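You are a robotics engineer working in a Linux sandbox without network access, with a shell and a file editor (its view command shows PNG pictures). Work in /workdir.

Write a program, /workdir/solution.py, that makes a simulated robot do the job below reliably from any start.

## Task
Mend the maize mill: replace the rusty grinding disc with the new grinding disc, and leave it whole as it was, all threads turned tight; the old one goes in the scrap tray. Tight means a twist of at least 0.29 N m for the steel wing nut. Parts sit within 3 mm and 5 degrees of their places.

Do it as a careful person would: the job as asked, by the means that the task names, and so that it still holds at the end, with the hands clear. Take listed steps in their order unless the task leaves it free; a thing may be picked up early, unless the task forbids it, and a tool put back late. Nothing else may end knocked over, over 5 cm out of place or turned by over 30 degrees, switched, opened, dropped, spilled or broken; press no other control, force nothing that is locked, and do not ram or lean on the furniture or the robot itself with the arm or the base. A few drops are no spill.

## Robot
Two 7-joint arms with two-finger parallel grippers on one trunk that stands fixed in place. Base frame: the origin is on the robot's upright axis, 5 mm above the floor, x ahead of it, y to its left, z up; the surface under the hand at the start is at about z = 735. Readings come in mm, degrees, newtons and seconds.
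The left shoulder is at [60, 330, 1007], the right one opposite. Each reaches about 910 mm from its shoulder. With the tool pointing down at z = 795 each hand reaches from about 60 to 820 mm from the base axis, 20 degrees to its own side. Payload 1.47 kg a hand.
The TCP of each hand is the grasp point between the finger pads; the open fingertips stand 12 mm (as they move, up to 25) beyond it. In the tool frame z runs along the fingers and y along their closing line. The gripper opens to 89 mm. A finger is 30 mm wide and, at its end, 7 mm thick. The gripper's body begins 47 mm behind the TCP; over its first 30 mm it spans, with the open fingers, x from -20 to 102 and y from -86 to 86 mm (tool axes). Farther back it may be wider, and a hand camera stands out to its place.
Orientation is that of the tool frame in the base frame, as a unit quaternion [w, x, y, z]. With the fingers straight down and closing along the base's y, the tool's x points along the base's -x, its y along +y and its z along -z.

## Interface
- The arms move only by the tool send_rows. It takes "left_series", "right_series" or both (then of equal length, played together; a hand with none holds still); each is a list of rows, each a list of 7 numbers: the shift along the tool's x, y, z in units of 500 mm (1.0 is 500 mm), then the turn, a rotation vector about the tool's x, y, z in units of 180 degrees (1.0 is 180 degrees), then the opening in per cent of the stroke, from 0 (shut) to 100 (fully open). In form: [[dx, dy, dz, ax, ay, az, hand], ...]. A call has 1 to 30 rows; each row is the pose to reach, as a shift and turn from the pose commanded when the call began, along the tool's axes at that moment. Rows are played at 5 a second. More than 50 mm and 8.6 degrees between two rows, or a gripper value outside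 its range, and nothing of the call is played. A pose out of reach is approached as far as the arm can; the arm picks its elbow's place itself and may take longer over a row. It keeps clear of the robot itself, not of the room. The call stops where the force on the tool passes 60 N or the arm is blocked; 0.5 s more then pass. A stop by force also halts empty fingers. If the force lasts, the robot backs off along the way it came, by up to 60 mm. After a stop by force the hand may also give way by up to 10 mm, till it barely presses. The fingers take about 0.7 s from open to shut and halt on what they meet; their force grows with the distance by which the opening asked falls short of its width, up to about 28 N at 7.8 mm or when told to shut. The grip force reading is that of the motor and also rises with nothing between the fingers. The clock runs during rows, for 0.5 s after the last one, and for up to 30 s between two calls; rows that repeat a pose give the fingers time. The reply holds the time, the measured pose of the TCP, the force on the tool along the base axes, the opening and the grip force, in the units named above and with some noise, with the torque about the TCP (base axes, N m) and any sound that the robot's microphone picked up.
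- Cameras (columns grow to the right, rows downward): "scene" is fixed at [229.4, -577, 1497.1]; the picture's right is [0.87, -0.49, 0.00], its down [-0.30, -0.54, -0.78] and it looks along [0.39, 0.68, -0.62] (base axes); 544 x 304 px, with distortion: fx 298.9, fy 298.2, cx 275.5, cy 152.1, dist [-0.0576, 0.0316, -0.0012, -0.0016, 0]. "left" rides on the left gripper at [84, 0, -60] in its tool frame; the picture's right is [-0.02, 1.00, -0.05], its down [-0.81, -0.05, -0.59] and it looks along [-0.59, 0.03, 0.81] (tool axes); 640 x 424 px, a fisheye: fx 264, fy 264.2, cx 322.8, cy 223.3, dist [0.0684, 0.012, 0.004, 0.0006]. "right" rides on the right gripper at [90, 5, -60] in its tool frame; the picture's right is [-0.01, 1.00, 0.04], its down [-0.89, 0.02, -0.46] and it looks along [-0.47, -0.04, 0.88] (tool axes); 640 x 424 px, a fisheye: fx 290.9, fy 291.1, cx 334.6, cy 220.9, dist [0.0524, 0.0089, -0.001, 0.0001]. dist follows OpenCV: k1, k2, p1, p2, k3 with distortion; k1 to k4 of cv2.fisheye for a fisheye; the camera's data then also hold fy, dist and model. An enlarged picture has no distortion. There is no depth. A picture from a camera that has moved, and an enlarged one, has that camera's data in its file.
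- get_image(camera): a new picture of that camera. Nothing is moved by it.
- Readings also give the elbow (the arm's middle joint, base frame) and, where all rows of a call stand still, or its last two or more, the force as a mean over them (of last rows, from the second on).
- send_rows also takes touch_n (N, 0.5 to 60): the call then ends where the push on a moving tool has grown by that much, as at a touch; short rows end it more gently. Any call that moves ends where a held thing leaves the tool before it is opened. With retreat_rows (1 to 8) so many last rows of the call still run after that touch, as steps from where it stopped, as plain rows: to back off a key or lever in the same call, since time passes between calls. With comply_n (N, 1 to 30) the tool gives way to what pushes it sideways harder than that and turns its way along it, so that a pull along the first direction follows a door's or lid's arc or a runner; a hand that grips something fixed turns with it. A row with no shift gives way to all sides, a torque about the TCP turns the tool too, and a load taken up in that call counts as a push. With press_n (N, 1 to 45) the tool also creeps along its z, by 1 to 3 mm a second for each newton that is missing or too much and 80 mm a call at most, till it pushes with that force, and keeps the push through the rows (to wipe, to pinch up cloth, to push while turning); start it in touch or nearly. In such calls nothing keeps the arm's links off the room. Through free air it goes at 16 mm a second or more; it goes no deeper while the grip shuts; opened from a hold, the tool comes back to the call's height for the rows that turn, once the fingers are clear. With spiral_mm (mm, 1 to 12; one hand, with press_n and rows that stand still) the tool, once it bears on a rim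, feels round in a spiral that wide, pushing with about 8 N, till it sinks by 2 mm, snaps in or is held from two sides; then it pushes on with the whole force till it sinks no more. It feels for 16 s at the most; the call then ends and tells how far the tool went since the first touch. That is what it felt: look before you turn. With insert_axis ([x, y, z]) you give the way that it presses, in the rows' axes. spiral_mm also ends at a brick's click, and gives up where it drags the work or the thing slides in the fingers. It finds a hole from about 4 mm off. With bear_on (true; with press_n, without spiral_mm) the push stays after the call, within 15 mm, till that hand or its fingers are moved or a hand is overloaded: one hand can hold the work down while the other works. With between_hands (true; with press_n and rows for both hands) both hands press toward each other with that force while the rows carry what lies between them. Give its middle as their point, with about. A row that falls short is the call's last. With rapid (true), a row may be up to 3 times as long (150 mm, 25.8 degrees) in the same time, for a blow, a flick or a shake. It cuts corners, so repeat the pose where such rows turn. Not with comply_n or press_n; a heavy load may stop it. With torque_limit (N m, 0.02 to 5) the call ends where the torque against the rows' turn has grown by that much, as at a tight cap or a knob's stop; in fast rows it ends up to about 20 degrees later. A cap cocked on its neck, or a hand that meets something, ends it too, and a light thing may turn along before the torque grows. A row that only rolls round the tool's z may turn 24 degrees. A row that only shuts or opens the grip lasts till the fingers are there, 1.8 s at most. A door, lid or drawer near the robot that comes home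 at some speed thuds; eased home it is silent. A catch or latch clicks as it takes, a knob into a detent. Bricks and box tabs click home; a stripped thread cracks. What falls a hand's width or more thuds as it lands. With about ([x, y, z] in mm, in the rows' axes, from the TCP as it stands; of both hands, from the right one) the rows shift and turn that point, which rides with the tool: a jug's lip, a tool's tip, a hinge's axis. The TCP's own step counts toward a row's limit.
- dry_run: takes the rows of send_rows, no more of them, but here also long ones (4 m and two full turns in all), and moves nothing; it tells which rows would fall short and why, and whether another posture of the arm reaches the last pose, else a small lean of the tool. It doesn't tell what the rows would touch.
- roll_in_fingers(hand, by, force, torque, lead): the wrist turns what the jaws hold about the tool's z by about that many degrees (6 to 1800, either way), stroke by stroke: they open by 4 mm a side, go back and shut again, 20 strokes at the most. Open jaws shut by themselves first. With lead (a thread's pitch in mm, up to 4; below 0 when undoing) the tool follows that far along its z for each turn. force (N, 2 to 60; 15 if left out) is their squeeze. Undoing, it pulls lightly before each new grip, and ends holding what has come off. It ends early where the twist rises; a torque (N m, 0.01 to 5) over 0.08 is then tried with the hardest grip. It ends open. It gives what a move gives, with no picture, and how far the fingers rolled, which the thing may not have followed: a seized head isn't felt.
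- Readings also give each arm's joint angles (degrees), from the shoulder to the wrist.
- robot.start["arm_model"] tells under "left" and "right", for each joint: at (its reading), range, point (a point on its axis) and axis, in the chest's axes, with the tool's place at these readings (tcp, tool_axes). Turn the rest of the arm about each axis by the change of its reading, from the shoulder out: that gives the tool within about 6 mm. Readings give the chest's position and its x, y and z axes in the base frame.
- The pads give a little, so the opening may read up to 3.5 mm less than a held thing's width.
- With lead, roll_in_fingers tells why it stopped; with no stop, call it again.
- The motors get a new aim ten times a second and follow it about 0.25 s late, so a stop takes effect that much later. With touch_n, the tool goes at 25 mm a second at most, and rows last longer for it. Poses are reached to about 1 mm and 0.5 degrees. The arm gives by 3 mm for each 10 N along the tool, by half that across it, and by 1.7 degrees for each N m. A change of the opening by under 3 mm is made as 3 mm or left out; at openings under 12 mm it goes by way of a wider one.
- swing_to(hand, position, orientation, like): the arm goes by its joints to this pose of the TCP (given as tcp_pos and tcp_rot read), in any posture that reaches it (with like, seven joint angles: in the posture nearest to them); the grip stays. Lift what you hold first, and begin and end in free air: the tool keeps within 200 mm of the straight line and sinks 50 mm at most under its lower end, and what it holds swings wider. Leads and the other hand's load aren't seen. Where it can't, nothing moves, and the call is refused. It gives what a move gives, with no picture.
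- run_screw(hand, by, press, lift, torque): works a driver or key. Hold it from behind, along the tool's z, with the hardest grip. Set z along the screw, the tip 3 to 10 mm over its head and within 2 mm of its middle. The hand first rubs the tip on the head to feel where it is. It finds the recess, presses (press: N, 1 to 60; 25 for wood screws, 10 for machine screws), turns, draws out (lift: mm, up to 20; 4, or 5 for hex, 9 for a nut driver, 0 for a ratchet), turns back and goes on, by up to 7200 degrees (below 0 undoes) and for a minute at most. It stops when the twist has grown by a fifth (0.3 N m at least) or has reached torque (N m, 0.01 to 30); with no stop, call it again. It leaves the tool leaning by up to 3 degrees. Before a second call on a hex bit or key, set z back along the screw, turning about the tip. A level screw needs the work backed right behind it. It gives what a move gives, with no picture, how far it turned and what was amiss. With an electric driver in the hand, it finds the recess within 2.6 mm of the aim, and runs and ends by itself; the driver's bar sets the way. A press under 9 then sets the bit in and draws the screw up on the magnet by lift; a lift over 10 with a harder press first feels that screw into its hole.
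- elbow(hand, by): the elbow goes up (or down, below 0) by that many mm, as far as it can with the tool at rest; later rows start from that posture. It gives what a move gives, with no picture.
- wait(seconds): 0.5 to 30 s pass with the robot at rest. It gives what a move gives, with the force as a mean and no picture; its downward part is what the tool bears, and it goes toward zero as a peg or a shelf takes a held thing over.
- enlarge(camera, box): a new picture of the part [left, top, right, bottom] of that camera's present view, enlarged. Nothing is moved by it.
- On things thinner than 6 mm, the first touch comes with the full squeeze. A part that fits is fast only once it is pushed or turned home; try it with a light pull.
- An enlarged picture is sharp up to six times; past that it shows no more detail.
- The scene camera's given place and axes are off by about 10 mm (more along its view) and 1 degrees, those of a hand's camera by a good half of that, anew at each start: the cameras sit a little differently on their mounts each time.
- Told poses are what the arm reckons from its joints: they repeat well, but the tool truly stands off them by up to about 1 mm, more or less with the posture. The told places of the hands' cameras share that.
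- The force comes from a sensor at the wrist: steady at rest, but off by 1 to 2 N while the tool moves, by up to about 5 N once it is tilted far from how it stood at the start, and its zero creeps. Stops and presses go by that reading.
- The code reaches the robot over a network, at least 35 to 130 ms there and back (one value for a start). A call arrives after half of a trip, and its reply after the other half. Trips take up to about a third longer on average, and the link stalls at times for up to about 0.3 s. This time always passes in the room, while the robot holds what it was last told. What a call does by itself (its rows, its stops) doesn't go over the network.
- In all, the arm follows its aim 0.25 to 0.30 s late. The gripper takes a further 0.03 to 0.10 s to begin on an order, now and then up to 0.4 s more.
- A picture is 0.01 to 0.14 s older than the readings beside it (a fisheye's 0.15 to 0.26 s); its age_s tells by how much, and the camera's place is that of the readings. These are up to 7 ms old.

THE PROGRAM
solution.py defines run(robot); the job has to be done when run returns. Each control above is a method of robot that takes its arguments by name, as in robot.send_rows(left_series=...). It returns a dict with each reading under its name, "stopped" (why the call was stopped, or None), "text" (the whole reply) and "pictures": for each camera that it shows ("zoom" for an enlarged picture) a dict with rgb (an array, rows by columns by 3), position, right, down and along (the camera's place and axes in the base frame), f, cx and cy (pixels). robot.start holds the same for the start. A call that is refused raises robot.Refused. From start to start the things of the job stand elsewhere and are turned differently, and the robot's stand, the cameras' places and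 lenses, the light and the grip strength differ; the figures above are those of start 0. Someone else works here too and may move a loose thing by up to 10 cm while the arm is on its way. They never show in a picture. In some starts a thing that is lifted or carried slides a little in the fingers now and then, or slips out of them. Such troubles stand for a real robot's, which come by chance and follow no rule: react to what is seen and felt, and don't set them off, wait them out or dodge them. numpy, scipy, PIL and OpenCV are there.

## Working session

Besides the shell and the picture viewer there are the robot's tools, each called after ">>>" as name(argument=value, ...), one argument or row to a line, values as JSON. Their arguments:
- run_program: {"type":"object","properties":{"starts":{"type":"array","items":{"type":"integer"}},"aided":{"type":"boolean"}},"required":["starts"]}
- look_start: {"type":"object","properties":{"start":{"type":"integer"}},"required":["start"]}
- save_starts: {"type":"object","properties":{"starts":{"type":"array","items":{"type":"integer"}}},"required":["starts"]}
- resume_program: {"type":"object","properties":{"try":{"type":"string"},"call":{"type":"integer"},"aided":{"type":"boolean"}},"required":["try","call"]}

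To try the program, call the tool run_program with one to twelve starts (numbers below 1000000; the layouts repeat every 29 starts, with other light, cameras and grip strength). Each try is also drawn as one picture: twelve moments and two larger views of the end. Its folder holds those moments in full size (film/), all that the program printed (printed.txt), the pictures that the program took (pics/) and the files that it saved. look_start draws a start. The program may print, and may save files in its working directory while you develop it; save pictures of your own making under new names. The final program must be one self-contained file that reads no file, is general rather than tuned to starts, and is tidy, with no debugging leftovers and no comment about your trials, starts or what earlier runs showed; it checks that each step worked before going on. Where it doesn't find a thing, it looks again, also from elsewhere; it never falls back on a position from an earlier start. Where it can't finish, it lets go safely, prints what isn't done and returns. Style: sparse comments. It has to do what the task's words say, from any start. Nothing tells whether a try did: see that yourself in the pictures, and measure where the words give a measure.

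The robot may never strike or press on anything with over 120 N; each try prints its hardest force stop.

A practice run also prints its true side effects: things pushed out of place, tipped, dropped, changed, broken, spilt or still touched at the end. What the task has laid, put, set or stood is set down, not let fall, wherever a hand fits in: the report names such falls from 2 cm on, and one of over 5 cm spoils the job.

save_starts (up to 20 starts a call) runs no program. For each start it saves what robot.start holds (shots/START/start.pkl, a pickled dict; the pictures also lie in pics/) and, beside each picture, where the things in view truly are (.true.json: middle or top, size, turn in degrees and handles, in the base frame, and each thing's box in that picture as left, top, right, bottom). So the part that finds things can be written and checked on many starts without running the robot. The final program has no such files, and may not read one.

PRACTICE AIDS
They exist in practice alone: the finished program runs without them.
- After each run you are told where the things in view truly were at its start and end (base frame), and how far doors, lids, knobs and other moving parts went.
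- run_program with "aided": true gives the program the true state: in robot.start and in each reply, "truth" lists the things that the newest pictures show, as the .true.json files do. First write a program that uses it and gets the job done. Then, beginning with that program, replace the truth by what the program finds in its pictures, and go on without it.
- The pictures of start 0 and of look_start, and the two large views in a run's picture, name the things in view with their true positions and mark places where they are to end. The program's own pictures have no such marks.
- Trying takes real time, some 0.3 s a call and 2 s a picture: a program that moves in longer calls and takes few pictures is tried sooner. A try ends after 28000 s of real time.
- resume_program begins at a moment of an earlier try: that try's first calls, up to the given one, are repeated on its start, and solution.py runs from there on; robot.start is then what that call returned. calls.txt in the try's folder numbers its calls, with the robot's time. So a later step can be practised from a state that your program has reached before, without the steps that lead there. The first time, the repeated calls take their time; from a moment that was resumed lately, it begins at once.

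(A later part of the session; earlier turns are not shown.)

>>> run_program(
  starts=[344,345,346,347,348,351,355,358,361,363,366,368],
)

```text
start 344: the program ran to its end; ended at 1242 s after 647 calls; force stops 0; side effects: none; picture: runs/025_start344/film.png
truly, at the start (base frame, mm): new grinding disc middle [542.0, 269.0, 758.0], turned 147.0 degrees; brass thrust cup middle [633.0, 49.0, 885.0], turned -92.0 degrees; mill bridge middle [633.0, 49.0, 910.0], turned -92.0 degrees; steel wing nut middle [568.0, 52.0, 914.0], turned -92.0 degrees; steel wing nut middle [699.0, 47.0, 916.0], turned -142.0 degrees; rusty grinding disc middle [633.0, 49.0, 866.0], turned -92.0 degrees; scrap top [577.0, -204.0, 752.0], turned -105.0 degrees
truly, at the end (base frame, mm): new grinding disc middle [634.0, 49.0, 866.0], turned 178.0 degrees; brass thrust cup middle [634.0, 49.0, 885.0], turned -93.0 degrees; mill bridge middle [633.0, 49.0, 910.0], turned -92.0 degrees; steel wing nut middle [568.0, 52.0, 913.0], turned -41.0 degrees; steel wing nut middle [699.0, 47.0, 913.0], turned -68.0 degrees; rusty grinding disc middle [578.0, -203.0, 762.0], turned -120.0 degrees; scrap top [577.0, -204.0, 752.0], turned -105.0 degrees
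The near wing nut is tight at 0.46 N m.
Trying again: the far wing nut did not get tight.
The far wing nut is tight at 0.49 N m.
The near wing nut is tight at 0.47 N m.
The mill is mended.

start 345: the program ran to its end; ended at 783 s after 425 calls; force stops 0; side effects: none; picture: runs/025_start345/film.png
truly, at the start (base frame, mm): new grinding disc middle [495.0, 218.0, 749.0], turned 162.0 degrees; brass thrust cup middle [618.0, 130.0, 876.0], turned -93.0 degrees; mill bridge middle [618.0, 130.0, 901.0], turned -93.0 degrees; steel wing nut middle [553.0, 134.0, 905.0], turned -93.0 degrees; steel wing nut middle [683.0, 126.0, 905.0], turned 39.0 degrees; rusty grinding disc middle [618.0, 130.0, 857.0], turned -93.0 degrees; scrap top [636.0, -190.0, 743.0], turned -96.0 degrees
truly, at the end (base frame, mm): new grinding disc middle [618.0, 130.0, 857.0], turned 87.0 degrees; brass thrust cup middle [619.0, 130.0, 876.0], turned -93.0 degrees; mill bridge middle [396.0, -92.0, 767.0], turned -142.0 degrees; steel wing nut middle [450.0, 3.0, 749.0], turned -120.0 degrees; steel wing nut middle [404.0, -196.0, 749.0], turned 130.0 degrees; rusty grinding disc middle [639.0, -189.0, 753.0], turned -170.0 degrees; scrap top [637.0, -190.0, 743.0], turned -97.0 degrees; jar of honey middle [475.0, 586.0, 791.0], turned 39.0 degrees; press pillar middle [463.0, 416.0, 784.0], turned -84.0 degrees
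Trying again: the far wing nut slipped out of the fingers.
Trying again: the bridge slipped out of the fingers.
Trying again: the bridge is out of reach.
Trying again: the bridge is out of reach.
Trying again: the bridge is out of reach.
Trying again: the bridge is out of reach.
Trying again: the bridge is out of reach.
Trying again: the bridge is out of reach.
Giving up: the bridge is out of reach.
Not done: put on the bridge; screw on the near wing nut; screw on the far wing nut; go over the near wing nut again.

start 346: the program ran to its end; ended at 934 s after 515 calls; force stops 0; side effects: none; picture: runs/025_start346/film.png
truly, at the start (base frame, mm): new grinding disc middle [478.0, 125.0, 746.0], turned 64.0 degrees; brass thrust cup middle [618.0, 76.0, 885.0], turned -91.0 degrees; mill bridge middle [618.0, 76.0, 912.0], turned -91.0 degrees; steel wing nut middle [547.0, 77.0, 916.0], turned -91.0 degrees; steel wing nut middle [690.0, 74.0, 916.0], turned -91.0 degrees; rusty grinding disc middle [618.0, 76.0, 864.0], turned -91.0 degrees; scrap top [493.0, -209.0, 738.0], turned -42.0 degrees; scrap tray middle [493.0, -209.0, 748.0], turned -42.0 degrees
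truly, at the end (base frame, mm): new grinding disc middle [619.0, 76.0, 864.0], turned -91.0 degrees; brass thrust cup middle [619.0, 75.0, 885.0], turned -91.0 degrees; mill bridge middle [619.0, 75.0, 912.0], turned -92.0 degrees; steel wing nut middle [547.0, 77.0, 916.0], turned 8.0 degrees; steel wing nut middle [690.0, 74.0, 916.0], turned 8.0 degrees; rusty grinding disc middle [498.0, -210.0, 750.0], turned -135.0 degrees; scrap top [493.0, -209.0, 738.0], turned -42.0 degrees
The near wing nut is tight at 0.51 N m.
The far wing nut is tight at 0.48 N m.
The near wing nut is tight at 0.52 N m.
The mill is mended.

start 347: the program ran to its end; ended at 1175 s after 576 calls; force stops 0; side effects: none; picture: runs/025_start347/film.png
truly, at the start (base frame, mm): new grinding disc middle [472.0, -119.0, 743.0], turned -79.0 degrees; brass thrust cup middle [626.0, -28.0, 872.0], turned -96.0 degrees; mill bridge middle [626.0, -28.0, 897.0], turned -96.0 degrees; steel wing nut middle [560.0, -20.0, 902.0], turned -1.0 degrees; steel wing nut middle [692.0, -35.0, 901.0], turned -96.0 degrees; rusty grinding disc middle [626.0, -28.0, 852.0], turned -96.0 degrees; scrap top [534.0, -360.0, 736.0], turned -63.0 degrees; scrap tray middle [534.0, -360.0, 746.0], turned -63.0 degrees
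truly, at the end (base frame, mm): new grinding disc middle [626.0, -27.0, 852.0], turned -7.0 degrees; brass thrust cup middle [627.0, -27.0, 872.0], turned -97.0 degrees; mill bridge middle [627.0, -28.0, 897.0], turned -96.0 degrees; steel wing nut middle [560.0, -20.0, 901.0], turned -58.0 degrees; steel wing nut middle [692.0, -35.0, 901.0], turned -58.0 degrees; rusty grinding disc middle [536.0, -360.0, 747.0], turned -155.0 degrees; scrap top [534.0, -360.0, 736.0], turned -63.0 degrees
The near wing nut is tight at 0.46 N m.
The far wing nut is tight at 0.51 N m.
The near wing nut is tight at 0.47 N m.
The mill is mended.

start 348: the program ran to its end; ended at 1182 s after 575 calls; force stops 0; side effects: none; picture: runs/025_start348/film.png
truly, at the start (base frame, mm): new grinding disc middle [625.0, 311.0, 747.0], turned -102.0 degrees; brass thrust cup middle [656.0, 82.0, 887.0], turned -93.0 degrees; mill bridge middle [656.0, 82.0, 914.0], turned -93.0 degrees; steel wing nut middle [584.0, 87.0, 918.0], turned -93.0 degrees; steel wing nut middle [728.0, 78.0, 919.0], turned -158.0 degrees; rusty grinding disc middle [656.0, 82.0, 866.0], turned -93.0 degrees; scrap top [636.0, -217.0, 739.0], turned -96.0 degrees; tin of peaches middle [417.0, 412.0, 794.0], turned -134.0 degrees
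truly, at the end (base frame, mm): new grinding disc middle [657.0, 82.0, 866.0], turned 176.0 degrees; brass thrust cup middle [657.0, 82.0, 887.0], turned -94.0 degrees; mill bridge middle [656.0, 82.0, 914.0], turned -93.0 degrees; steel wing nut middle [584.0, 87.0, 918.0], turned -128.0 degrees; steel wing nut middle [728.0, 78.0, 918.0], turned 112.0 degrees; rusty grinding disc middle [639.0, -215.0, 751.0], turned -94.0 degrees; scrap top [636.0, -217.0, 739.0], turned -96.0 degrees; tin of peaches middle [417.0, 412.0, 794.0], turned -134.0 degrees; toilet roll middle [426.0, -390.0, 782.0], turned -145.0 degrees
The near wing nut is tight at 0.48 N m.
The far wing nut is tight at 0.54 N m.
The near wing nut is tight at 0.53 N m.
The mill is mended.

start 351: the program ran to its end; ended at 1408 s after 693 calls; force stops 0; side effects: none; picture: runs/025_start351/film.png
truly, at the start (base frame, mm): new grinding disc middle [737.0, 180.0, 754.0], turned 107.0 degrees; brass thrust cup middle [636.0, 11.0, 878.0], turned -96.0 degrees; mill bridge middle [636.0, 11.0, 902.0], turned -96.0 degrees; steel wing nut middle [573.0, 18.0, 906.0], turned -96.0 degrees; steel wing nut middle [700.0, 5.0, 906.0], turned -96.0 degrees; rusty grinding disc middle [636.0, 11.0, 859.0], turned -96.0 degrees; scrap top [604.0, -235.0, 748.0], turned -100.0 degrees; box of flan powder middle [589.0, 265.0, 794.0], turned 11.0 degrees
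truly, at the end (base frame, mm): new grinding disc middle [637.0, 11.0, 859.0], turned -6.0 degrees; brass thrust cup middle [637.0, 12.0, 878.0], turned -95.0 degrees; mill bridge middle [637.0, 11.0, 902.0], turned -96.0 degrees; steel wing nut middle [573.0, 18.0, 906.0], turned -142.0 degrees; steel wing nut middle [700.0, 5.0, 906.0], turned -111.0 degrees; rusty grinding disc middle [606.0, -234.0, 758.0], turned -145.0 degrees; scrap top [604.0, -235.0, 748.0], turned -100.0 degrees
Trying again: the far wing nut did not come off.
The near wing nut is tight at 0.50 N m.
The far wing nut is tight at 0.55 N m.
The near wing nut is tight at 0.48 N m.
The mill is mended.

start 355: the program ran to its end; ended at 918 s after 534 calls; force stops 0; side effects: none; picture: runs/025_start355/film.png
truly, at the start (base frame, mm): new grinding disc middle [644.0, 220.0, 742.0], turned 2.0 degrees; brass thrust cup middle [575.0, 32.0, 868.0], turned -89.0 degrees; mill bridge middle [575.0, 32.0, 893.0], turned -89.0 degrees; steel wing nut middle [510.0, 31.0, 896.0], turned -89.0 degrees; steel wing nut middle [640.0, 33.0, 897.0], turned 61.0 degrees; rusty grinding disc middle [575.0, 32.0, 849.0], turned -89.0 degrees; scrap top [671.0, -286.0, 735.0], turned -76.0 degrees
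truly, at the end (base frame, mm): new grinding disc middle [575.0, 32.0, 849.0], turned -179.0 degrees; brass thrust cup middle [574.0, 32.0, 868.0], turned -88.0 degrees; mill bridge middle [575.0, 32.0, 893.0], turned -89.0 degrees; steel wing nut middle [510.0, 31.0, 896.0], turned -25.0 degrees; steel wing nut middle [640.0, 33.0, 896.0], turned -25.0 degrees; rusty grinding disc middle [671.0, -288.0, 746.0], turned -150.0 degrees; scrap top [671.0, -286.0, 735.0], turned -76.0 degrees
The near wing nut is tight at 0.47 N m.
The far wing nut is tight at 0.46 N m.
The near wing nut is tight at 0.47 N m.
The mill is mended.

start 358: the program ran to its end; ended at 1132 s after 579 calls; force stops 0; side effects: none; picture: runs/025_start358/film.png
truly, at the start (base frame, mm): new grinding disc middle [448.0, 241.0, 751.0], turned 63.0 degrees; brass thrust cup middle [627.0, 64.0, 894.0], turned -89.0 degrees; mill bridge middle [627.0, 64.0, 921.0], turned -89.0 degrees; steel wing nut middle [554.0, 63.0, 926.0], turned -89.0 degrees; steel wing nut middle [701.0, 65.0, 926.0], turned -89.0 degrees; rusty grinding disc middle [627.0, 64.0, 872.0], turned -89.0 degrees; scrap top [651.0, -233.0, 743.0], turned -74.0 degrees
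truly, at the end (base frame, mm): new grinding disc middle [628.0, 64.0, 872.0], turned 1.0 degrees; brass thrust cup middle [628.0, 65.0, 894.0], turned -89.0 degrees; mill bridge middle [627.0, 64.0, 921.0], turned -89.0 degrees; steel wing nut middle [554.0, 63.0, 925.0], turned -153.0 degrees; steel wing nut middle [701.0, 65.0, 925.0], turned 32.0 degrees; rusty grinding disc middle [658.0, -233.0, 755.0], turned 165.0 degrees; scrap top [651.0, -233.0, 743.0], turned -74.0 degrees; toilet roll middle [559.0, 451.0, 786.0], turned 82.0 degrees
The near wing nut is tight at 0.47 N m.
The far wing nut is tight at 0.51 N m.
The near wing nut is tight at 0.59 N m.
The mill is mended.

start 361: the program ran to its end; ended at 954 s after 550 calls; force stops 0; side effects: none; picture: runs/025_start361/film.png
truly, at the start (base frame, mm): new grinding disc middle [593.0, 332.0, 754.0], turned -130.0 degrees; brass thrust cup middle [633.0, 162.0, 883.0], turned -90.0 degrees; mill bridge middle [633.0, 162.0, 909.0], turned -90.0 degrees; steel wing nut middle [566.0, 162.0, 914.0], turned -33.0 degrees; steel wing nut middle [699.0, 163.0, 912.0], turned -90.0 degrees; rusty grinding disc middle [633.0, 162.0, 864.0], turned -90.0 degrees; scrap top [579.0, -135.0, 748.0], turned -111.0 degrees; scrap tray middle [579.0, -135.0, 758.0], turned -111.0 degrees
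truly, at the end (base frame, mm): new grinding disc middle [633.0, 163.0, 864.0], turned -89.0 degrees; brass thrust cup middle [633.0, 163.0, 883.0], turned -90.0 degrees; mill bridge middle [634.0, 162.0, 909.0], turned -90.0 degrees; steel wing nut middle [566.0, 162.0, 912.0], turned -114.0 degrees; steel wing nut middle [699.0, 163.0, 912.0], turned -114.0 degrees; rusty grinding disc middle [581.0, -135.0, 758.0], turned -124.0 degrees; scrap top [579.0, -135.0, 748.0], turned -111.0 degrees; tin of peaches middle [434.0, -412.0, 802.0], turned 106.0 degrees
The near wing nut is tight at 0.47 N m.
The far wing nut is tight at 0.46 N m.
The near wing nut is tight at 0.57 N m.
The mill is mended.

start 363: the program ran to its end; ended at 1210 s after 633 calls; force stops 0; side effects: none; picture: runs/025_start363/film.png
truly, at the start (base frame, mm): new grinding disc middle [479.0, 153.0, 749.0], turned -52.0 degrees; brass thrust cup middle [646.0, 99.0, 880.0], turned -91.0 degrees; mill bridge middle [646.0, 99.0, 906.0], turned -91.0 degrees; steel wing nut middle [578.0, 100.0, 909.0], turned -91.0 degrees; steel wing nut middle [713.0, 97.0, 909.0], turned -91.0 degrees; rusty grinding disc middle [646.0, 99.0, 860.0], turned -91.0 degrees; scrap top [744.0, -218.0, 742.0], turned -91.0 degrees
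truly, at the end (base frame, mm): new grinding disc middle [646.0, 98.0, 860.0], turned -91.0 degrees; brass thrust cup middle [646.0, 99.0, 880.0], turned -88.0 degrees; mill bridge middle [647.0, 98.0, 906.0], turned -91.0 degrees; steel wing nut middle [578.0, 100.0, 909.0], turned -3.0 degrees; steel wing nut middle [713.0, 97.0, 909.0], turned 178.0 degrees; rusty grinding disc middle [747.0, -219.0, 753.0], turned -149.0 degrees; scrap top [745.0, -218.0, 742.0], turned -91.0 degrees; blue plastic beaker middle [579.0, -455.0, 786.0], turned 1.0 degrees
Trying again: the brass cup is not where it was.
The near wing nut is tight at 0.50 N m.
The far wing nut is tight at 0.48 N m.
The near wing nut is tight at 0.47 N m.
The mill is mended.

start 366: the program ran to its end; ended at 872 s after 496 calls; force stops 0; side effects: none; picture: runs/025_start366/film.png
truly, at the start (base frame, mm): new grinding disc middle [501.0, 160.0, 752.0], turned -131.0 degrees; brass thrust cup middle [637.0, 152.0, 880.0], turned -94.0 degrees; mill bridge middle [637.0, 152.0, 905.0], turned -94.0 degrees; steel wing nut middle [571.0, 157.0, 911.0], turned -10.0 degrees; steel wing nut middle [703.0, 147.0, 911.0], turned 149.0 degrees; rusty grinding disc middle [637.0, 152.0, 861.0], turned -94.0 degrees; scrap top [492.0, -101.0, 745.0], turned -99.0 degrees; scrap tray middle [492.0, -101.0, 755.0], turned -99.0 degrees
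truly, at the end (base frame, mm): new grinding disc middle [637.0, 152.0, 861.0], turned -5.0 degrees; brass thrust cup middle [637.0, 152.0, 880.0], turned -94.0 degrees; mill bridge middle [637.0, 153.0, 905.0], turned -94.0 degrees; steel wing nut middle [571.0, 157.0, 909.0], turned -103.0 degrees; steel wing nut middle [703.0, 147.0, 909.0], turned -101.0 degrees; rusty grinding disc middle [495.0, -99.0, 756.0], turned -145.0 degrees; scrap top [493.0, -100.0, 745.0], turned -99.0 degrees; bottle of bleach middle [639.0, 620.0, 871.0], turned 93.0 degrees
The near wing nut is tight at 0.47 N m.
The far wing nut is tight at 0.45 N m.
The near wing nut is tight at 0.50 N m.
The mill is mended.

start 368: the program ran to its end; ended at 1369 s after 693 calls; force stops 0; side effects: none; picture: runs/025_start368/film.png
truly, at the start (base frame, mm): new grinding disc middle [483.0, 413.0, 747.0], turned -45.0 degrees; brass thrust cup middle [663.0, 130.0, 883.0], turned -85.0 degrees; mill bridge middle [663.0, 130.0, 910.0], turned -85.0 degrees; steel wing nut middle [593.0, 124.0, 915.0], turned 7.0 degrees; steel wing nut middle [733.0, 136.0, 916.0], turned 44.0 degrees; rusty grinding disc middle [663.0, 130.0, 863.0], turned -85.0 degrees; scrap top [709.0, -222.0, 739.0], turned -91.0 degrees
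truly, at the end (base frame, mm): new grinding disc middle [664.0, 130.0, 863.0], turned -174.0 degrees; brass thrust cup middle [664.0, 130.0, 883.0], turned -84.0 degrees; mill bridge middle [664.0, 130.0, 910.0], turned -85.0 degrees; steel wing nut middle [593.0, 124.0, 914.0], turned -76.0 degrees; steel wing nut middle [733.0, 136.0, 914.0], turned -75.0 degrees; rusty grinding disc middle [710.0, -222.0, 751.0], turned 150.0 degrees; scrap top [709.0, -222.0, 739.0], turned -91.0 degrees
Trying again: the rusty disc slipped out of the fingers.
Trying again: the rusty disc slipped out of the fingers.
Trying again: the rusty disc slipped out of the fingers.
Trying again: the new disc slipped out of the fingers.
The near wing nut is tight at 0.45 N m.
The far wing nut is tight at 0.46 N m.
The near wing nut is tight at 0.46 N m.
The mill is mended.
```

```bash
cd /workdir; dev/F 025_start345 380 800 60 | grep -v "> travel" | grep -i "bridge\|grip" | cut -c1-170 | tail -18; ls runs/025_start345/state*; grep -n "TROUBLE" runs/025_start344/log.txt runs/025_start351/log.txt | head
```

```text
 491.2 259 = seen True bridge score 0.91 [372.2 112.6 738.2] y-29.8 t0.0 
 491.2 259 = grip (np.int64(210),0,(40.90173302233747),array([ 0.,0.,38.]))
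 516.7 274 = grip (np.int64(195),0,(50.579871245166274),array([ 0.,0.,38.]))
 552.4 292 = grip (np.int64(225),0,(50.579871245166274),array([ 0.,0.,38.]))
 594.9 317 = grip (np.int64(240),0,(50.579871245166274),array([ 0.,0.,38.]))
 626.8 337 = grip (np.int64(120),0,(40.90173302233747),array([ 0.,0.,38.]))
 655.0 356 = grip ((150.22377454560402),0,np.float64(23.461919591101406),array([ 0.,0.,38.]))
 660.1 359 = seen True bridge score 0.91 [372. 112.4 738. ] y-29.7 t0.0 
 667.6 363 TROUBLE the bridge slipped out of the fingers
 677.1 369 = seen False bridge score 0.45
 711.8 387 = seen True bridge score 0.75 [367.4 103.7 748.8] y150.2 t88.2 
 711.8 387 > stand_up left bridge
 711.8 387 = grip ((420.20274697774266),0,np.float64(47.896823024976115),array([ 0.,0.,38.]))
 719.9 390 = seen True bridge score 0.91 [367.5 103.5 749.4] y150.1 t89.9 
 727.7 395 = held bridge score 0.89 in_hand [-47.09 0.33 14.26] axis [57.29 -0.34] yaw 89.7 [367.3 104.4 787.3] y150.0 t89.9 
 732.3 398 = held bridge score 0.91 in_hand [-47.06 0.31 14.32] axis [57.29 -0.31] yaw 89.7 [412.5 -75. 795. ] y128.1 t88.0 
 740.4 403 = seen True bridge score 0.90 [413.7 -75.9 749.5] y128.1 t90.1 
 740.4 403 = grip ((218.10785447596743),42,np.float64(47.896823024976115),array([ 0.,0.,38.]))
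runs/025_start345/state056.pkl
runs/025_start345/state126.pkl
runs/025_start345/state244.pkl
runs/025_start345/state259.pkl
runs/025_start345/state274.pkl
runs/025_start345/state290.pkl
runs/025_start345/state317.pkl
runs/025_start345/state337.pkl
runs/025_start345/state356.pkl
runs/025_start345/state420.pkl
runs/025_start345/state423.pkl
runs/025_start344/log.txt:861:1164.6 593   TROUBLE the far wing nut did not get tight
runs/025_start344/log.txt:862:1164.6 593  TROUBLE the far wing nut did not get tight
runs/025_start351/log.txt:326: 570.2 268   TROUBLE the far wing nut did not come off
runs/025_start351/log.txt:327: 570.2 268  TROUBLE the far wing nut did not come off
```

View /workdir/runs/025_start345/film.png

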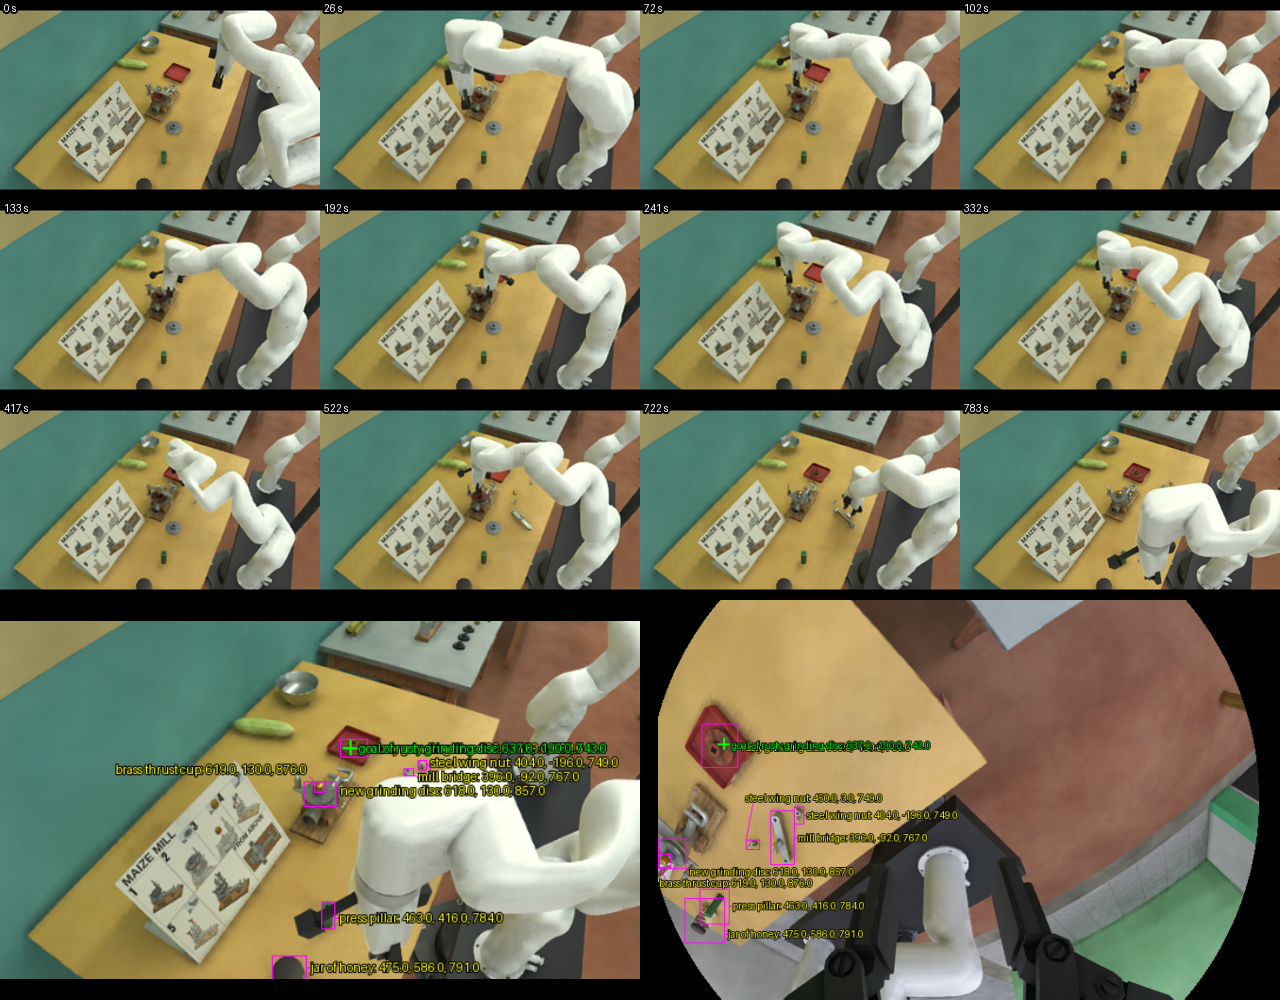

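```bash
cd /workdir; dev/L 025_start344 1128 1185 215 | sed 's/stopped in row/STOP/; s/(left hand)//' | grep -v "> travel\|> observe" | head -40; echo; dev/L 025_start351 552 600 215 | sed 's/stopped in row/STOP/; s/(left hand)//'| grep -v "> travel\|> observe" | head -24
```

```text
1129.3 575 . l 13 {'torque_limit': 0.14} [697.8,48.3,937.6] w 40.5 f [-7.3,2.6,1.6] m [-0.04,0.08,0.03] q [11,54,27,44,-19,82,-143] 
1135.9 576 . l 26 [699.1,46.5,937.7] w 54.0 f [0.0,-0.2,-0.3] m [0.03,0.01,0.0] q [25,52,-2,44,-1,80,31] 
1137.6 577 . l 1 [699.1,46.3,937.8] w 40.5 f [0.6,0.0,-0.4] m [0.0,0.05,0.02] q [25,52,-2,44,-1,80,31] 
1140.8 578 . l 13 {'torque_limit': 0.14} [698.4,46.3,937.6] w 40.5 f [-7.6,-0.6,0.1] m [0.14,-0.37,0.03] q [17,52,14,46,-9,80,-57] 
1142.5 579 . l 3 [699.6,46.7,937.8] w 54.0 f [-0.1,-0.2,-0.2] m [0.03,-0.01,0.0] q [20,52,11,45,-12,80,-54] 
1144.0 580 . l 1 [697.3,46.0,937.7] w 40.5 f [-3.5,-0.2,0.6] m [0.05,0.19,0.03] q [20,52,11,45,-12,81,-54] 
1146.6 581 . l 13 {'torque_limit': 0.14} [697.4,48.0,937.4] w 40.5 f [-0.3,0.2,-0.4] m [-0.02,-0.19,-0.12] q [12,50,23,50,-17,78,-116] / STOP 10 : the torque grew by the amount asked; 
1147.9 582 . l 3 [697.8,48.0,967.5] w 54.0 f [0.0,-0.1,-0.3] m [0.03,-0.01,-0.01] q [14,52,22,42,-17,84,-117] 
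1147.9 582 > tighten far wing nut
1147.9 582 > reach_nut left far wing nut 
1151.2 583 . l 13 [700.2,46.7,1021.7] w 54.0 f [-0.4,-0.4,-0.1] m [0.06,-0.05,0.02] q [17,45,14,44,-10,81,-56] 
1152.5 584 . l 4 [700.4,46.9,1012.9] w 54.0 f [-0.2,-0.4,-0.3] m [0.06,-0.02,0.01] q [17,46,14,45,-10,81,-56] 
1154.9 585 . l 9 {'touch_n': 5} [700.2,46.6,976.7] w 54.0 f [-0.2,-0.1,-0.3] m [0.01,-0.03,0.0] q [18,49,13,44,-10,81,-55] 
1154.9 586 = seen True far wing nut score 0.72 [699.4 47. 905.6] y126.5 t0.0 
1157.3 587 . l 7 [698.4,46.6,1020.7] w 54.0 f [-0.2,-0.4,-0.2] m [0.06,-0.03,0.01] q [21,45,8,44,-8,82,-26] 
1158.4 588 . l 2 [698.3,46.4,980.2] w 54.0 f [0.0,-0.1,0.3] m [0.02,0.0,-0.01] q [20,48,8,46,-8,80,-25] 
1159.6 589 . l 3 [698.2,47.6,961.6] w 54.0 f [0.0,-0.2,0.0] m [0.04,0.0,0.0] q [21,51,8,42,-9,83,-26] 
1160.7 590 . l 2 [697.4,45.6,962.2] w 54.0 f [-0.4,-0.4,-0.5] m [0.07,-0.05,0.0] q [21,52,8,40,-8,84,-26] 
1161.7 591 . l 2 [698.6,47.7,962.6] w 54.0 f [-0.1,-0.4,-0.3] m [0.06,-0.01,0.0] q [21,51,8,42,-9,83,-26] 
1163.3 592 . l 5 {'touch_n': 5} [698.0,46.2,944.8] w 54.0 f [-0.1,-0.3,-0.4] m [0.05,-0.01,0.0] q [20,49,8,48,-8,78,-25] 
1164.6 593 . l 3 [697.4,45.7,974.6] w 54.0 f [0.0,-0.3,-0.3] m [0.06,0.01,0.0] q [21,51,8,40,-8,84,-26] 
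1164.6 593 TROUBLE the far wing nut did not get tight
1164.6 593 TROUBLE the far wing nut did not get tight
1164.6 593 > screw_on far wing nut
1164.6 593 > reach_nut left far wing nut 
1166.2 594 . l 5 [699.2,46.8,1022.1] w 54.0 f [0.0,-0.3,-0.2] m [0.06,0.0,0.01] q [19,43,9,47,-7,79,-26] 
1167.6 595 . l 4 [699.1,47.1,1012.8] w 54.0 f [-0.1,-0.2,-0.2] m [0.04,-0.01,0.0] q [19,45,9,46,-7,80,-27] 
1170.1 596 . l 9 {'touch_n': 5} [699.3,46.3,974.9] w 54.0 f [-0.2,-0.4,-0.1] m [0.06,-0.01,0.01] q [19,48,9,45,-7,80,-26] 
1170.1 597 = seen True far wing nut score 0.70 [699.1 46.8 904.6] y126.6 t0.0 
1174.1 598 . l 16 [697.4,46.7,1021.3] w 54.0 f [-0.3,0.0,-0.3] m [0.0,-0.05,0.0] q [13,44,22,48,-17,80,-112] 
1175.3 599 . l 3 [697.3,46.0,970.6] w 54.0 f [-0.2,-0.3,-0.7] m [0.05,-0.04,0.0] q [14,49,21,47,-17,81,-112] 
1176.5 600 . l 3 [698.0,47.4,953.7] w 54.0 f [0.0,-0.4,-0.4] m [0.06,-0.01,-0.01] q [14,50,21,47,-17,80,-112] 
1178.1 601 . l 5 {'touch_n': 5} [698.3,47.1,936.8] w 54.0 f [-0.2,-0.3,-0.2] m [0.06,-0.02,-0.01] q [14,50,21,51,-17,77,-112] 
1179.8 602 . l 1 [698.0,47.4,936.9] w 40.1 f [-3.0,2.2,1.4] m [0.18,0.14,-0.04] q [14,49,21,51,-17,77,-112] 
1180.8 603 . l 5 {'torque_limit': 0.14} [698.0,47.6,936.8] w 40.1 f [0.1,0.8,0.0] m [-0.2,-0.2,-0.31] q [13,49,22,52,-18,76,-118] / STOP 3 : the torque grew by the amount asked; 
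1182.3 604 . l 3 [698.1,47.4,966.5] w 54.0 f [0.1,-0.2,-0.2] m [0.04,0.02,-0.01] q [14,50,22,45,-18,82,-119] 
1182.3 604 > tighten far wing nut
1182.3 604 > reach_nut left far wing nut 

 557.5 261 . l 27 [701.0,9.2,936.4] w 52.4 f [0.5,-0.1,-1.0] m [0.02,0.08,-0.03] q [12,53,26,48,-15,74,-145] 
 559.3 262 . l 1 [701.0,8.8,936.9] w 36.7 f [0.1,0.0,-0.5] m [0.02,0.03,-0.03] q [12,53,26,48,-15,74,-145] 
 562.5 263 . l 13 {'torque_limit': 0.14} [696.9,5.8,936.9] w 36.7 f [-4.6,3.4,0.9] m [0.12,0.25,-0.01] q [26,50,6,49,-13,73,-53] 
 564.0 264 . l 4 [697.0,5.8,937.8] w 36.7 f [-3.8,2.1,-1.4] m [0.14,0.24,-0.01] q [26,50,6,48,-13,74,-53] 
 564.8 265 . l 1 [697.1,5.7,936.9] w 36.7 f [-5.5,3.1,0.8] m [0.12,0.26,-0.01] q [26,50,6,49,-13,74,-53] 
 566.9 266 . l 4 [701.1,8.6,936.7] w 53.0 f [0.6,-0.2,-0.8] m [0.04,0.08,-0.03] q [18,51,13,48,-3,73,-60] 
 568.1 267 . l 1 [699.0,7.2,937.3] w 13.6 f [-3.4,-0.5,1.4] m [-0.04,0.23,-0.05] q [18,51,13,49,-3,73,-60] 
 570.2 268 . l 3 [701.1,9.0,966.7] w 52.4 f [0.3,0.3,-0.7] m [-0.04,0.05,-0.03] q [19,53,13,40,-3,79,-60] 
 570.2 268 TROUBLE the far wing nut did not come off
 570.2 268 TROUBLE the far wing nut did not come off
 570.2 268 > remove far wing nut
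 570.2 268 > unscrew left far wing nut
 570.2 268 > reach_nut left far wing nut 
 572.0 269 . l 6 [701.4,5.2,1048.3] w 52.4 f [0.4,0.0,-0.6] m [0.01,0.06,-0.03] q [21,44,10,45,-8,76,-57] 
 573.5 270 . l 4 [701.6,5.8,1004.4] w 52.4 f [0.8,-0.1,-0.5] m [0.03,0.13,-0.03] q [22,47,10,45,-8,76,-57] 
 575.7 271 . l 8 {'touch_n': 5} [701.9,5.1,973.8] w 52.4 f [0.7,0.2,-0.4] m [-0.02,0.12,-0.04] q [22,50,10,43,-8,77,-57] 
 575.7 272 = seen True far wing nut score 0.78 [700.3 4.8 904.8] y77.5 t0.0 
 577.9 273 . l 6 [700.1,7.7,1046.4] w 52.4 f [0.6,-0.1,-0.2] m [0.03,0.1,-0.03] q [18,43,15,47,-6,74,-73] 
 579.1 274 . l 3 [700.2,7.4,1005.0] w 52.4 f [0.4,-0.2,-0.3] m [0.04,0.08,-0.03] q [18,47,14,45,-7,76,-73] 
 581.1 275 . l 7 {'touch_n': 5} [699.9,7.3,976.5] w 52.4 f [0.5,-0.2,-0.2] m [0.04,0.08,-0.03] q [19,49,14,46,-7,76,-73] 
 582.4 276 . l 3 [699.3,7.2,961.6] w 52.4 f [0.8,-0.1,-0.6] m [0.02,0.12,-0.04] q [19,52,14,42,-7,78,-73] 
 584.0 277 . l 5 {'touch_n': 5} [698.9,7.3,943.4] w 52.4 f [0.3,-0.3,-0.6] m [0.05,0.05,-0.02] q [19,52,14,45,-7,76,-73] 
 585.2 278 . l 1 [698.9,7.2,943.5] w 4.1 f [0.3,-0.1,-0.4] m [0.03,0.07,-0.02] q [19,52,14,45,-7,76,-73] 
 588.5 279 . l 13 [697.4,4.9,943.6] w 4.1 f [0.4,-0.4,-0.6] m [0.06,0.06,-0.01] q [27,51,1,47,-5,75,-13] 
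```

```bash
cd /workdir && ls src dev && wc -l src/*.py && cat dev/build.sh && cat src/a_head.py src/b_arm.py
```

```text
dev:
F
G.json
L
S
X.json
base.py
body.py
build.sh
cal.py
cal2.py
cal3.py
dbg.py
drop.py
ed.py
exp1.py
geo.py
geofit.py
lib.py
log.py
off.py
reach.py
replay.py
s.jpg
s2.jpg
sheet.py
solution_v1.py
solution_v2.py
src_v1
src_v2
summ.py
t1.py
t10.py
t11.py
t12.py
t13.py
t14.py
t15.py
t16.py
t17.py
t18.py
t19.py
t2.py
t20.py
t21.py
t22.py
t23.py
t24.py
t25.py
t26.py
t27.py
t28.py
t29.py
t3.py
t30.py
t4.py
t5.py
t6.py
t7.py
t8.py
t9.py
topple.py

src:
a_head.py
b_arm.py
c_vision.py
d_models.py
e_table.py
f_hand.py
g_bench.py
h_nuts.py
i_job.py
   88 src/a_head.py
  191 src/b_arm.py
  292 src/c_vision.py
  120 src/d_models.py
  177 src/e_table.py
  181 src/f_hand.py
  298 src/g_bench.py
   69 src/h_nuts.py
  381 src/i_job.py
 1797 total
#!/bin/bash
cd /workdir; cat src/[a-z]_*.py > solution.py
for f in "$@"; do cat dev/$f.py >> solution.py; done
python -m pyflakes solution.py 2>/dev/null || python -m py_compile solution.py; wc -l solution.py
"""Replace the rusty grinding disc of the maize mill.

Parts are found by fitting edge models to pictures from the hand cameras. The left hand
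takes the mill apart and rebuilds it; the right hand serves the scrap tray.
Lengths are in mm, angles in degrees. Part dimensions are those of a mill of scale 1.
"""
from functools import lru_cache
from itertools import product
from typing import NamedTuple

import cv2
import numpy as np
from scipy import ndimage
from scipy.spatial import ConvexHull
from scipy.spatial.transform import Rotation

UP = np.array([0., 0., 1.])
DOWN = np.diag([-1., 1., -1.])
STROKE = 88.7
POOR_FIT, GOOD_FIT = .48, .58


class Trouble(Exception):
    """A step did not work; it may be tried again."""


def vec(*v):
    return np.array(v, float)


def unit(v):
    return v / np.maximum(np.linalg.norm(v, axis=-1, keepdims=True), 1e-9)


def rot(v):
    return cv2.Rodrigues(np.radians(np.asarray(v, float)))[0]


def rotvec(R):
    return np.degrees(Rotation.from_matrix(R).as_rotvec())


def rot_z(a):
    return rot([0, 0, a])


def heading(v):
    return float(np.degrees(np.arctan2(v[1], v[0])))


def wrap(a, period=360.):
    return (a + period / 2) % period - period / 2


class Pose:
    def __init__(self, p=(0, 0, 0), R=None):
        self.p = np.array(p, float)
        self.R = np.eye(3) if R is None else R

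    def __mul__(self, other):
        return Pose(self.p + self.R @ other.p, self.R @ other.R)

    def __call__(self, points):
        return np.asarray(points, float) @ self.R.T + self.p

    def inv(self):
        return Pose(-self.R.T @ self.p, self.R.T)

    def shifted(self, d):
        return Pose(self.p + d, self.R)

    def raised(self, h):
        return self.shifted(h * UP)

    def at_height(self, z):
        return self.raised(z - self.p[2])

    @property
    def yaw(self):
        return heading(self.R[:, 0])

    @property
    def tilt(self):
        return float(np.degrees(np.arccos(np.clip(self.R[2, 2], -1, 1))))


def upright(p, yaw):
    return Pose(p, rot_z(yaw))


# ---------------------------------------------------------------- arms

UPPER_ARM, FOREARM = 297.7, 351.1


def tip_reach(width):
    """How far the fingertips stand beyond the TCP at this opening."""
    return float(np.sqrt(55 ** 2 - (35.47 - (STROKE - width) / 2) ** 2) - 30.04)


def tool_rotation(yaw, lean=(0, 0, 0)):
    return rot(lean) @ rot_z(yaw) @ DOWN


def split_rotation(R):
    """Yaw and lean (a level rotation vector) of a tool rotation."""
    axis = vec(R[1, 2], -R[0, 2], 0)
    lean = unit(axis) * np.degrees(np.arctan2(np.linalg.norm(axis), -R[2, 2]))
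    return heading((rot(-lean) @ R @ DOWN)[:, 0]), lean


@lru_cache(None)
def hand_outline(width):
    """Points on the underside of fingers, links, body, camera and wrist, in the tool frame."""
    tip, y = tip_reach(width), width / 2
    patches = [(-15, 15, y, y + 7, tip), (-9, 9, y + 7, y + 15, tip - 12), (-18, 18, y, y + 26, tip - 38),
               (-20, 20, 0, max(y + 42, 68), -47), (-37, 37, 0, 50, -65), (30, 104, 0, 18, -47),
               (-57, -37, 0, 25, -85), (-45, 45, 0, 45, -150)]
    half = np.array([(x, y, z) for x0, x1, y0, y1, z in patches for x in np.linspace(x0, x1, int((x1 - x0) / 12) + 2)
                     for y in np.linspace(y0, y1, int((y1 - y0) / 12) + 2)])
    return np.vstack([half, half * (1, -1, 1)])


class Arm:
    """aim is the pose last commanded, as far as it is known; pose is the measured one."""

    def __init__(self, robot, side):
        self.robot, self.side = robot, side
        self.sign = 1 if side == 'left' else -1
        self.shoulder = vec(*robot.start['arm_model'][side]['point'][0]) + robot.start['chest position']
        self.read(robot.start)
        self.aim = self.pose
        self.opening = self.width

    def read(self, reply):
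        w, x, y, z = reply[self.side + '_tcp_rot']
        self.pose = Pose(reply[self.side + '_tcp_pos'], Rotation.from_quat([x, y, z, w]).as_matrix())
        width = reply[self.side + '_grip_width']
        self.width = STROKE if width > STROKE - 1.2 else width
        self.force = vec(*reply[self.side + '_ft_force'])
        self.moment = vec(*reply[self.side + '_moment'])
        self.joints = reply[self.side + '_joint angles']
        self.elbow = vec(*reply[self.side + '_elbow'])
        self.stopped, self.text = reply['stopped'], reply['text']

    def bearing(self, p):
        return heading(p - self.shoulder)

    def middle_yaw(self, p):
        """The tool's yaw at which the last joint is in the middle of its range."""
        return self.bearing(p) + 180 * self.sign

    def wrist_turn(self, pose):
        return wrap(split_rotation(pose.R)[0] - self.middle_yaw(pose.p))

    def over(self, p, wrist_turn):
        return Pose(p, tool_rotation(self.middle_yaw(vec(*p)) + wrist_turn))

    def wrist(self, pose):
        z = pose.R[:, 2]
        flange = pose.p - 246.8 * z
        out = flange - self.shoulder
        return flange - 76 * unit(out - z * (out @ z))

    def slack(self, pose):
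        """Arm length to spare at this pose."""
        return UPPER_ARM + FOREARM - float(np.linalg.norm(self.wrist(pose) - self.shoulder))

    def trespasses(self, p):
        """The point is too near where the other arm rests."""
        return p[..., 1] * self.sign < -280

    def cramped(self, pose):
        """The wrist would be close to a shoulder, or bent backward."""
        line = self.wrist(pose) - self.shoulder
        length, side = np.linalg.norm(line), unit(np.cross(UP, line))
        if min(length, np.linalg.norm(self.wrist(pose) - self.shoulder * (1, -1, 1))) < 230:
            return True
        dip = np.degrees(np.arccos(min(1, (length ** 2 + FOREARM ** 2 - UPPER_ARM ** 2) / (2 * length * FOREARM)))) + 13
        return np.cross(rot(side * dip) @ unit(line), pose.R[:, 2]) @ side < .1

    def outward(self, p):
        """Axis about which a lean of the tool gains reach."""
        return rot_z(self.bearing(p)) @ (0, -1, 0)

    def leaned(self, pose, slack=10):
        """The pose, leaned as much as it takes to reach it."""
        for _ in range(40):
            if self.slack(pose) < slack:
                pose = Pose(pose.p, rot(self.outward(pose.p)) @ pose.R)
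        return pose

    def forearm(self, pose):
        """Points on the underside of the forearm, with the elbow up."""
        wrist = self.wrist(pose)
        line = wrist + np.arange(-40, 161, 20)[:, None] * unit(self.shoulder - wrist) - 55 * UP
        return np.vstack([line + d * self.outward(pose.p) for d in (-40, -20, 0, 20, 40)])

    def between(self, a, b, step=45., turn=8.):
        """Poses from a to b, turning the way the last joint allows."""
        (_, la), (_, lb) = split_rotation(a.R), split_rotation(b.R)
        ya, yb = (self.middle_yaw(c.p) + self.wrist_turn(c) for c in (a, b))
        n = max(np.linalg.norm(b.p - a.p) / step, (abs(yb - ya) + np.linalg.norm(lb - la)) / turn, 1)
        ts = np.linspace(0, 1, int(np.ceil(n - 1e-6)) + 1)[1:]
        return [Pose(a.p + t * (b.p - a.p), tool_rotation(ya + t * (yb - ya), la + t * (lb - la))) for t in ts]

    def play(self, steps, **options):
        """Run through poses and openings; False if the motion was stopped or fell short."""
        for first in range(0, len(steps), 30):
            back, pose, rows = self.aim.inv(), self.aim, []
            for step in steps[first:first + 30]:
                if isinstance(step, Pose):
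                    pose = step
                else:
                    self.opening = float(np.clip(step, 0, STROKE))
                d = back * pose
                row = np.r_[d.p / 500, rotvec(d.R) / 180, 100 * self.opening / STROKE]
                rows.append([round(float(v), 7) for v in row])
            self.read(self.robot.send_rows(**{self.side + '_series': rows}, **options))
            failed = self.stopped or 'out of reach' in self.text
            self.aim = self.pose if failed or 'press_n' in options or 'comply_n' in options else pose
            if failed:
                return False
        return True

    def move(self, *goals, step=45., turn=8., hold=0, **options):
        steps, last = [], self.aim
        for goal in goals:
            if isinstance(goal, Pose):
                steps += self.between(last, goal, step, turn)
                last = goal
            else:
                steps.append(goal)
        return self.play(steps + [last] * hold, **options)

    def settle(self, goal, within=.4):
        """Go to a nearby pose in free air, correcting for what the arm misses it by."""
        for _ in range(3):
            if np.linalg.norm(self.pose.p - goal.p) > within or np.linalg.norm(rotvec(self.pose.R.T @ goal.R)) > within:
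                self.aim = self.pose
                self.move(goal, step=10, turn=5, hold=1)
        self.aim = self.pose

    def jaws(self, opening):
        self.play([opening])
        return self.width

    @property
    def wound_up(self):
        """Upper arm or forearm have rolled far round, which costs reach."""
        return abs(self.joints[2]) > 80 or abs(self.joints[4]) > 110

    @property
    def stretched(self):
        return self.joints[3] < 35

    def swing(self, goal):
        """Go by the joints to a pose high in free air, arriving in the plain posture with the elbow up."""
        x, y, z, w = Rotation.from_matrix(goal.R).as_quat().tolist()
        like = [-self.sign * self.bearing(goal.p), 0, 0, 88, 0, 90, self.sign * self.wrist_turn(goal)]
        try:
            self.read(self.robot.swing_to(hand=self.side, position=goal.p.tolist(), orientation=[w, x, y, z],
                                          like=like))
            self.aim = self.pose
        except self.robot.Refused:
            pass
        self.move(goal, hold=1)

    def raise_elbow(self):
        axis = unit(self.wrist(self.pose) - self.shoulder)
        out = self.elbow - self.shoulder
        out -= axis * (out @ axis)
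        missing = np.linalg.norm(out) * np.hypot(*axis[:2]) - out[2]
        if missing > .1 * np.linalg.norm(out) + 5:
            try:
                self.read(self.robot.elbow(hand=self.side, by=round(float(min(.9 * missing, 150)))))
                self.aim = self.pose
            except self.robot.Refused:
                pass
```

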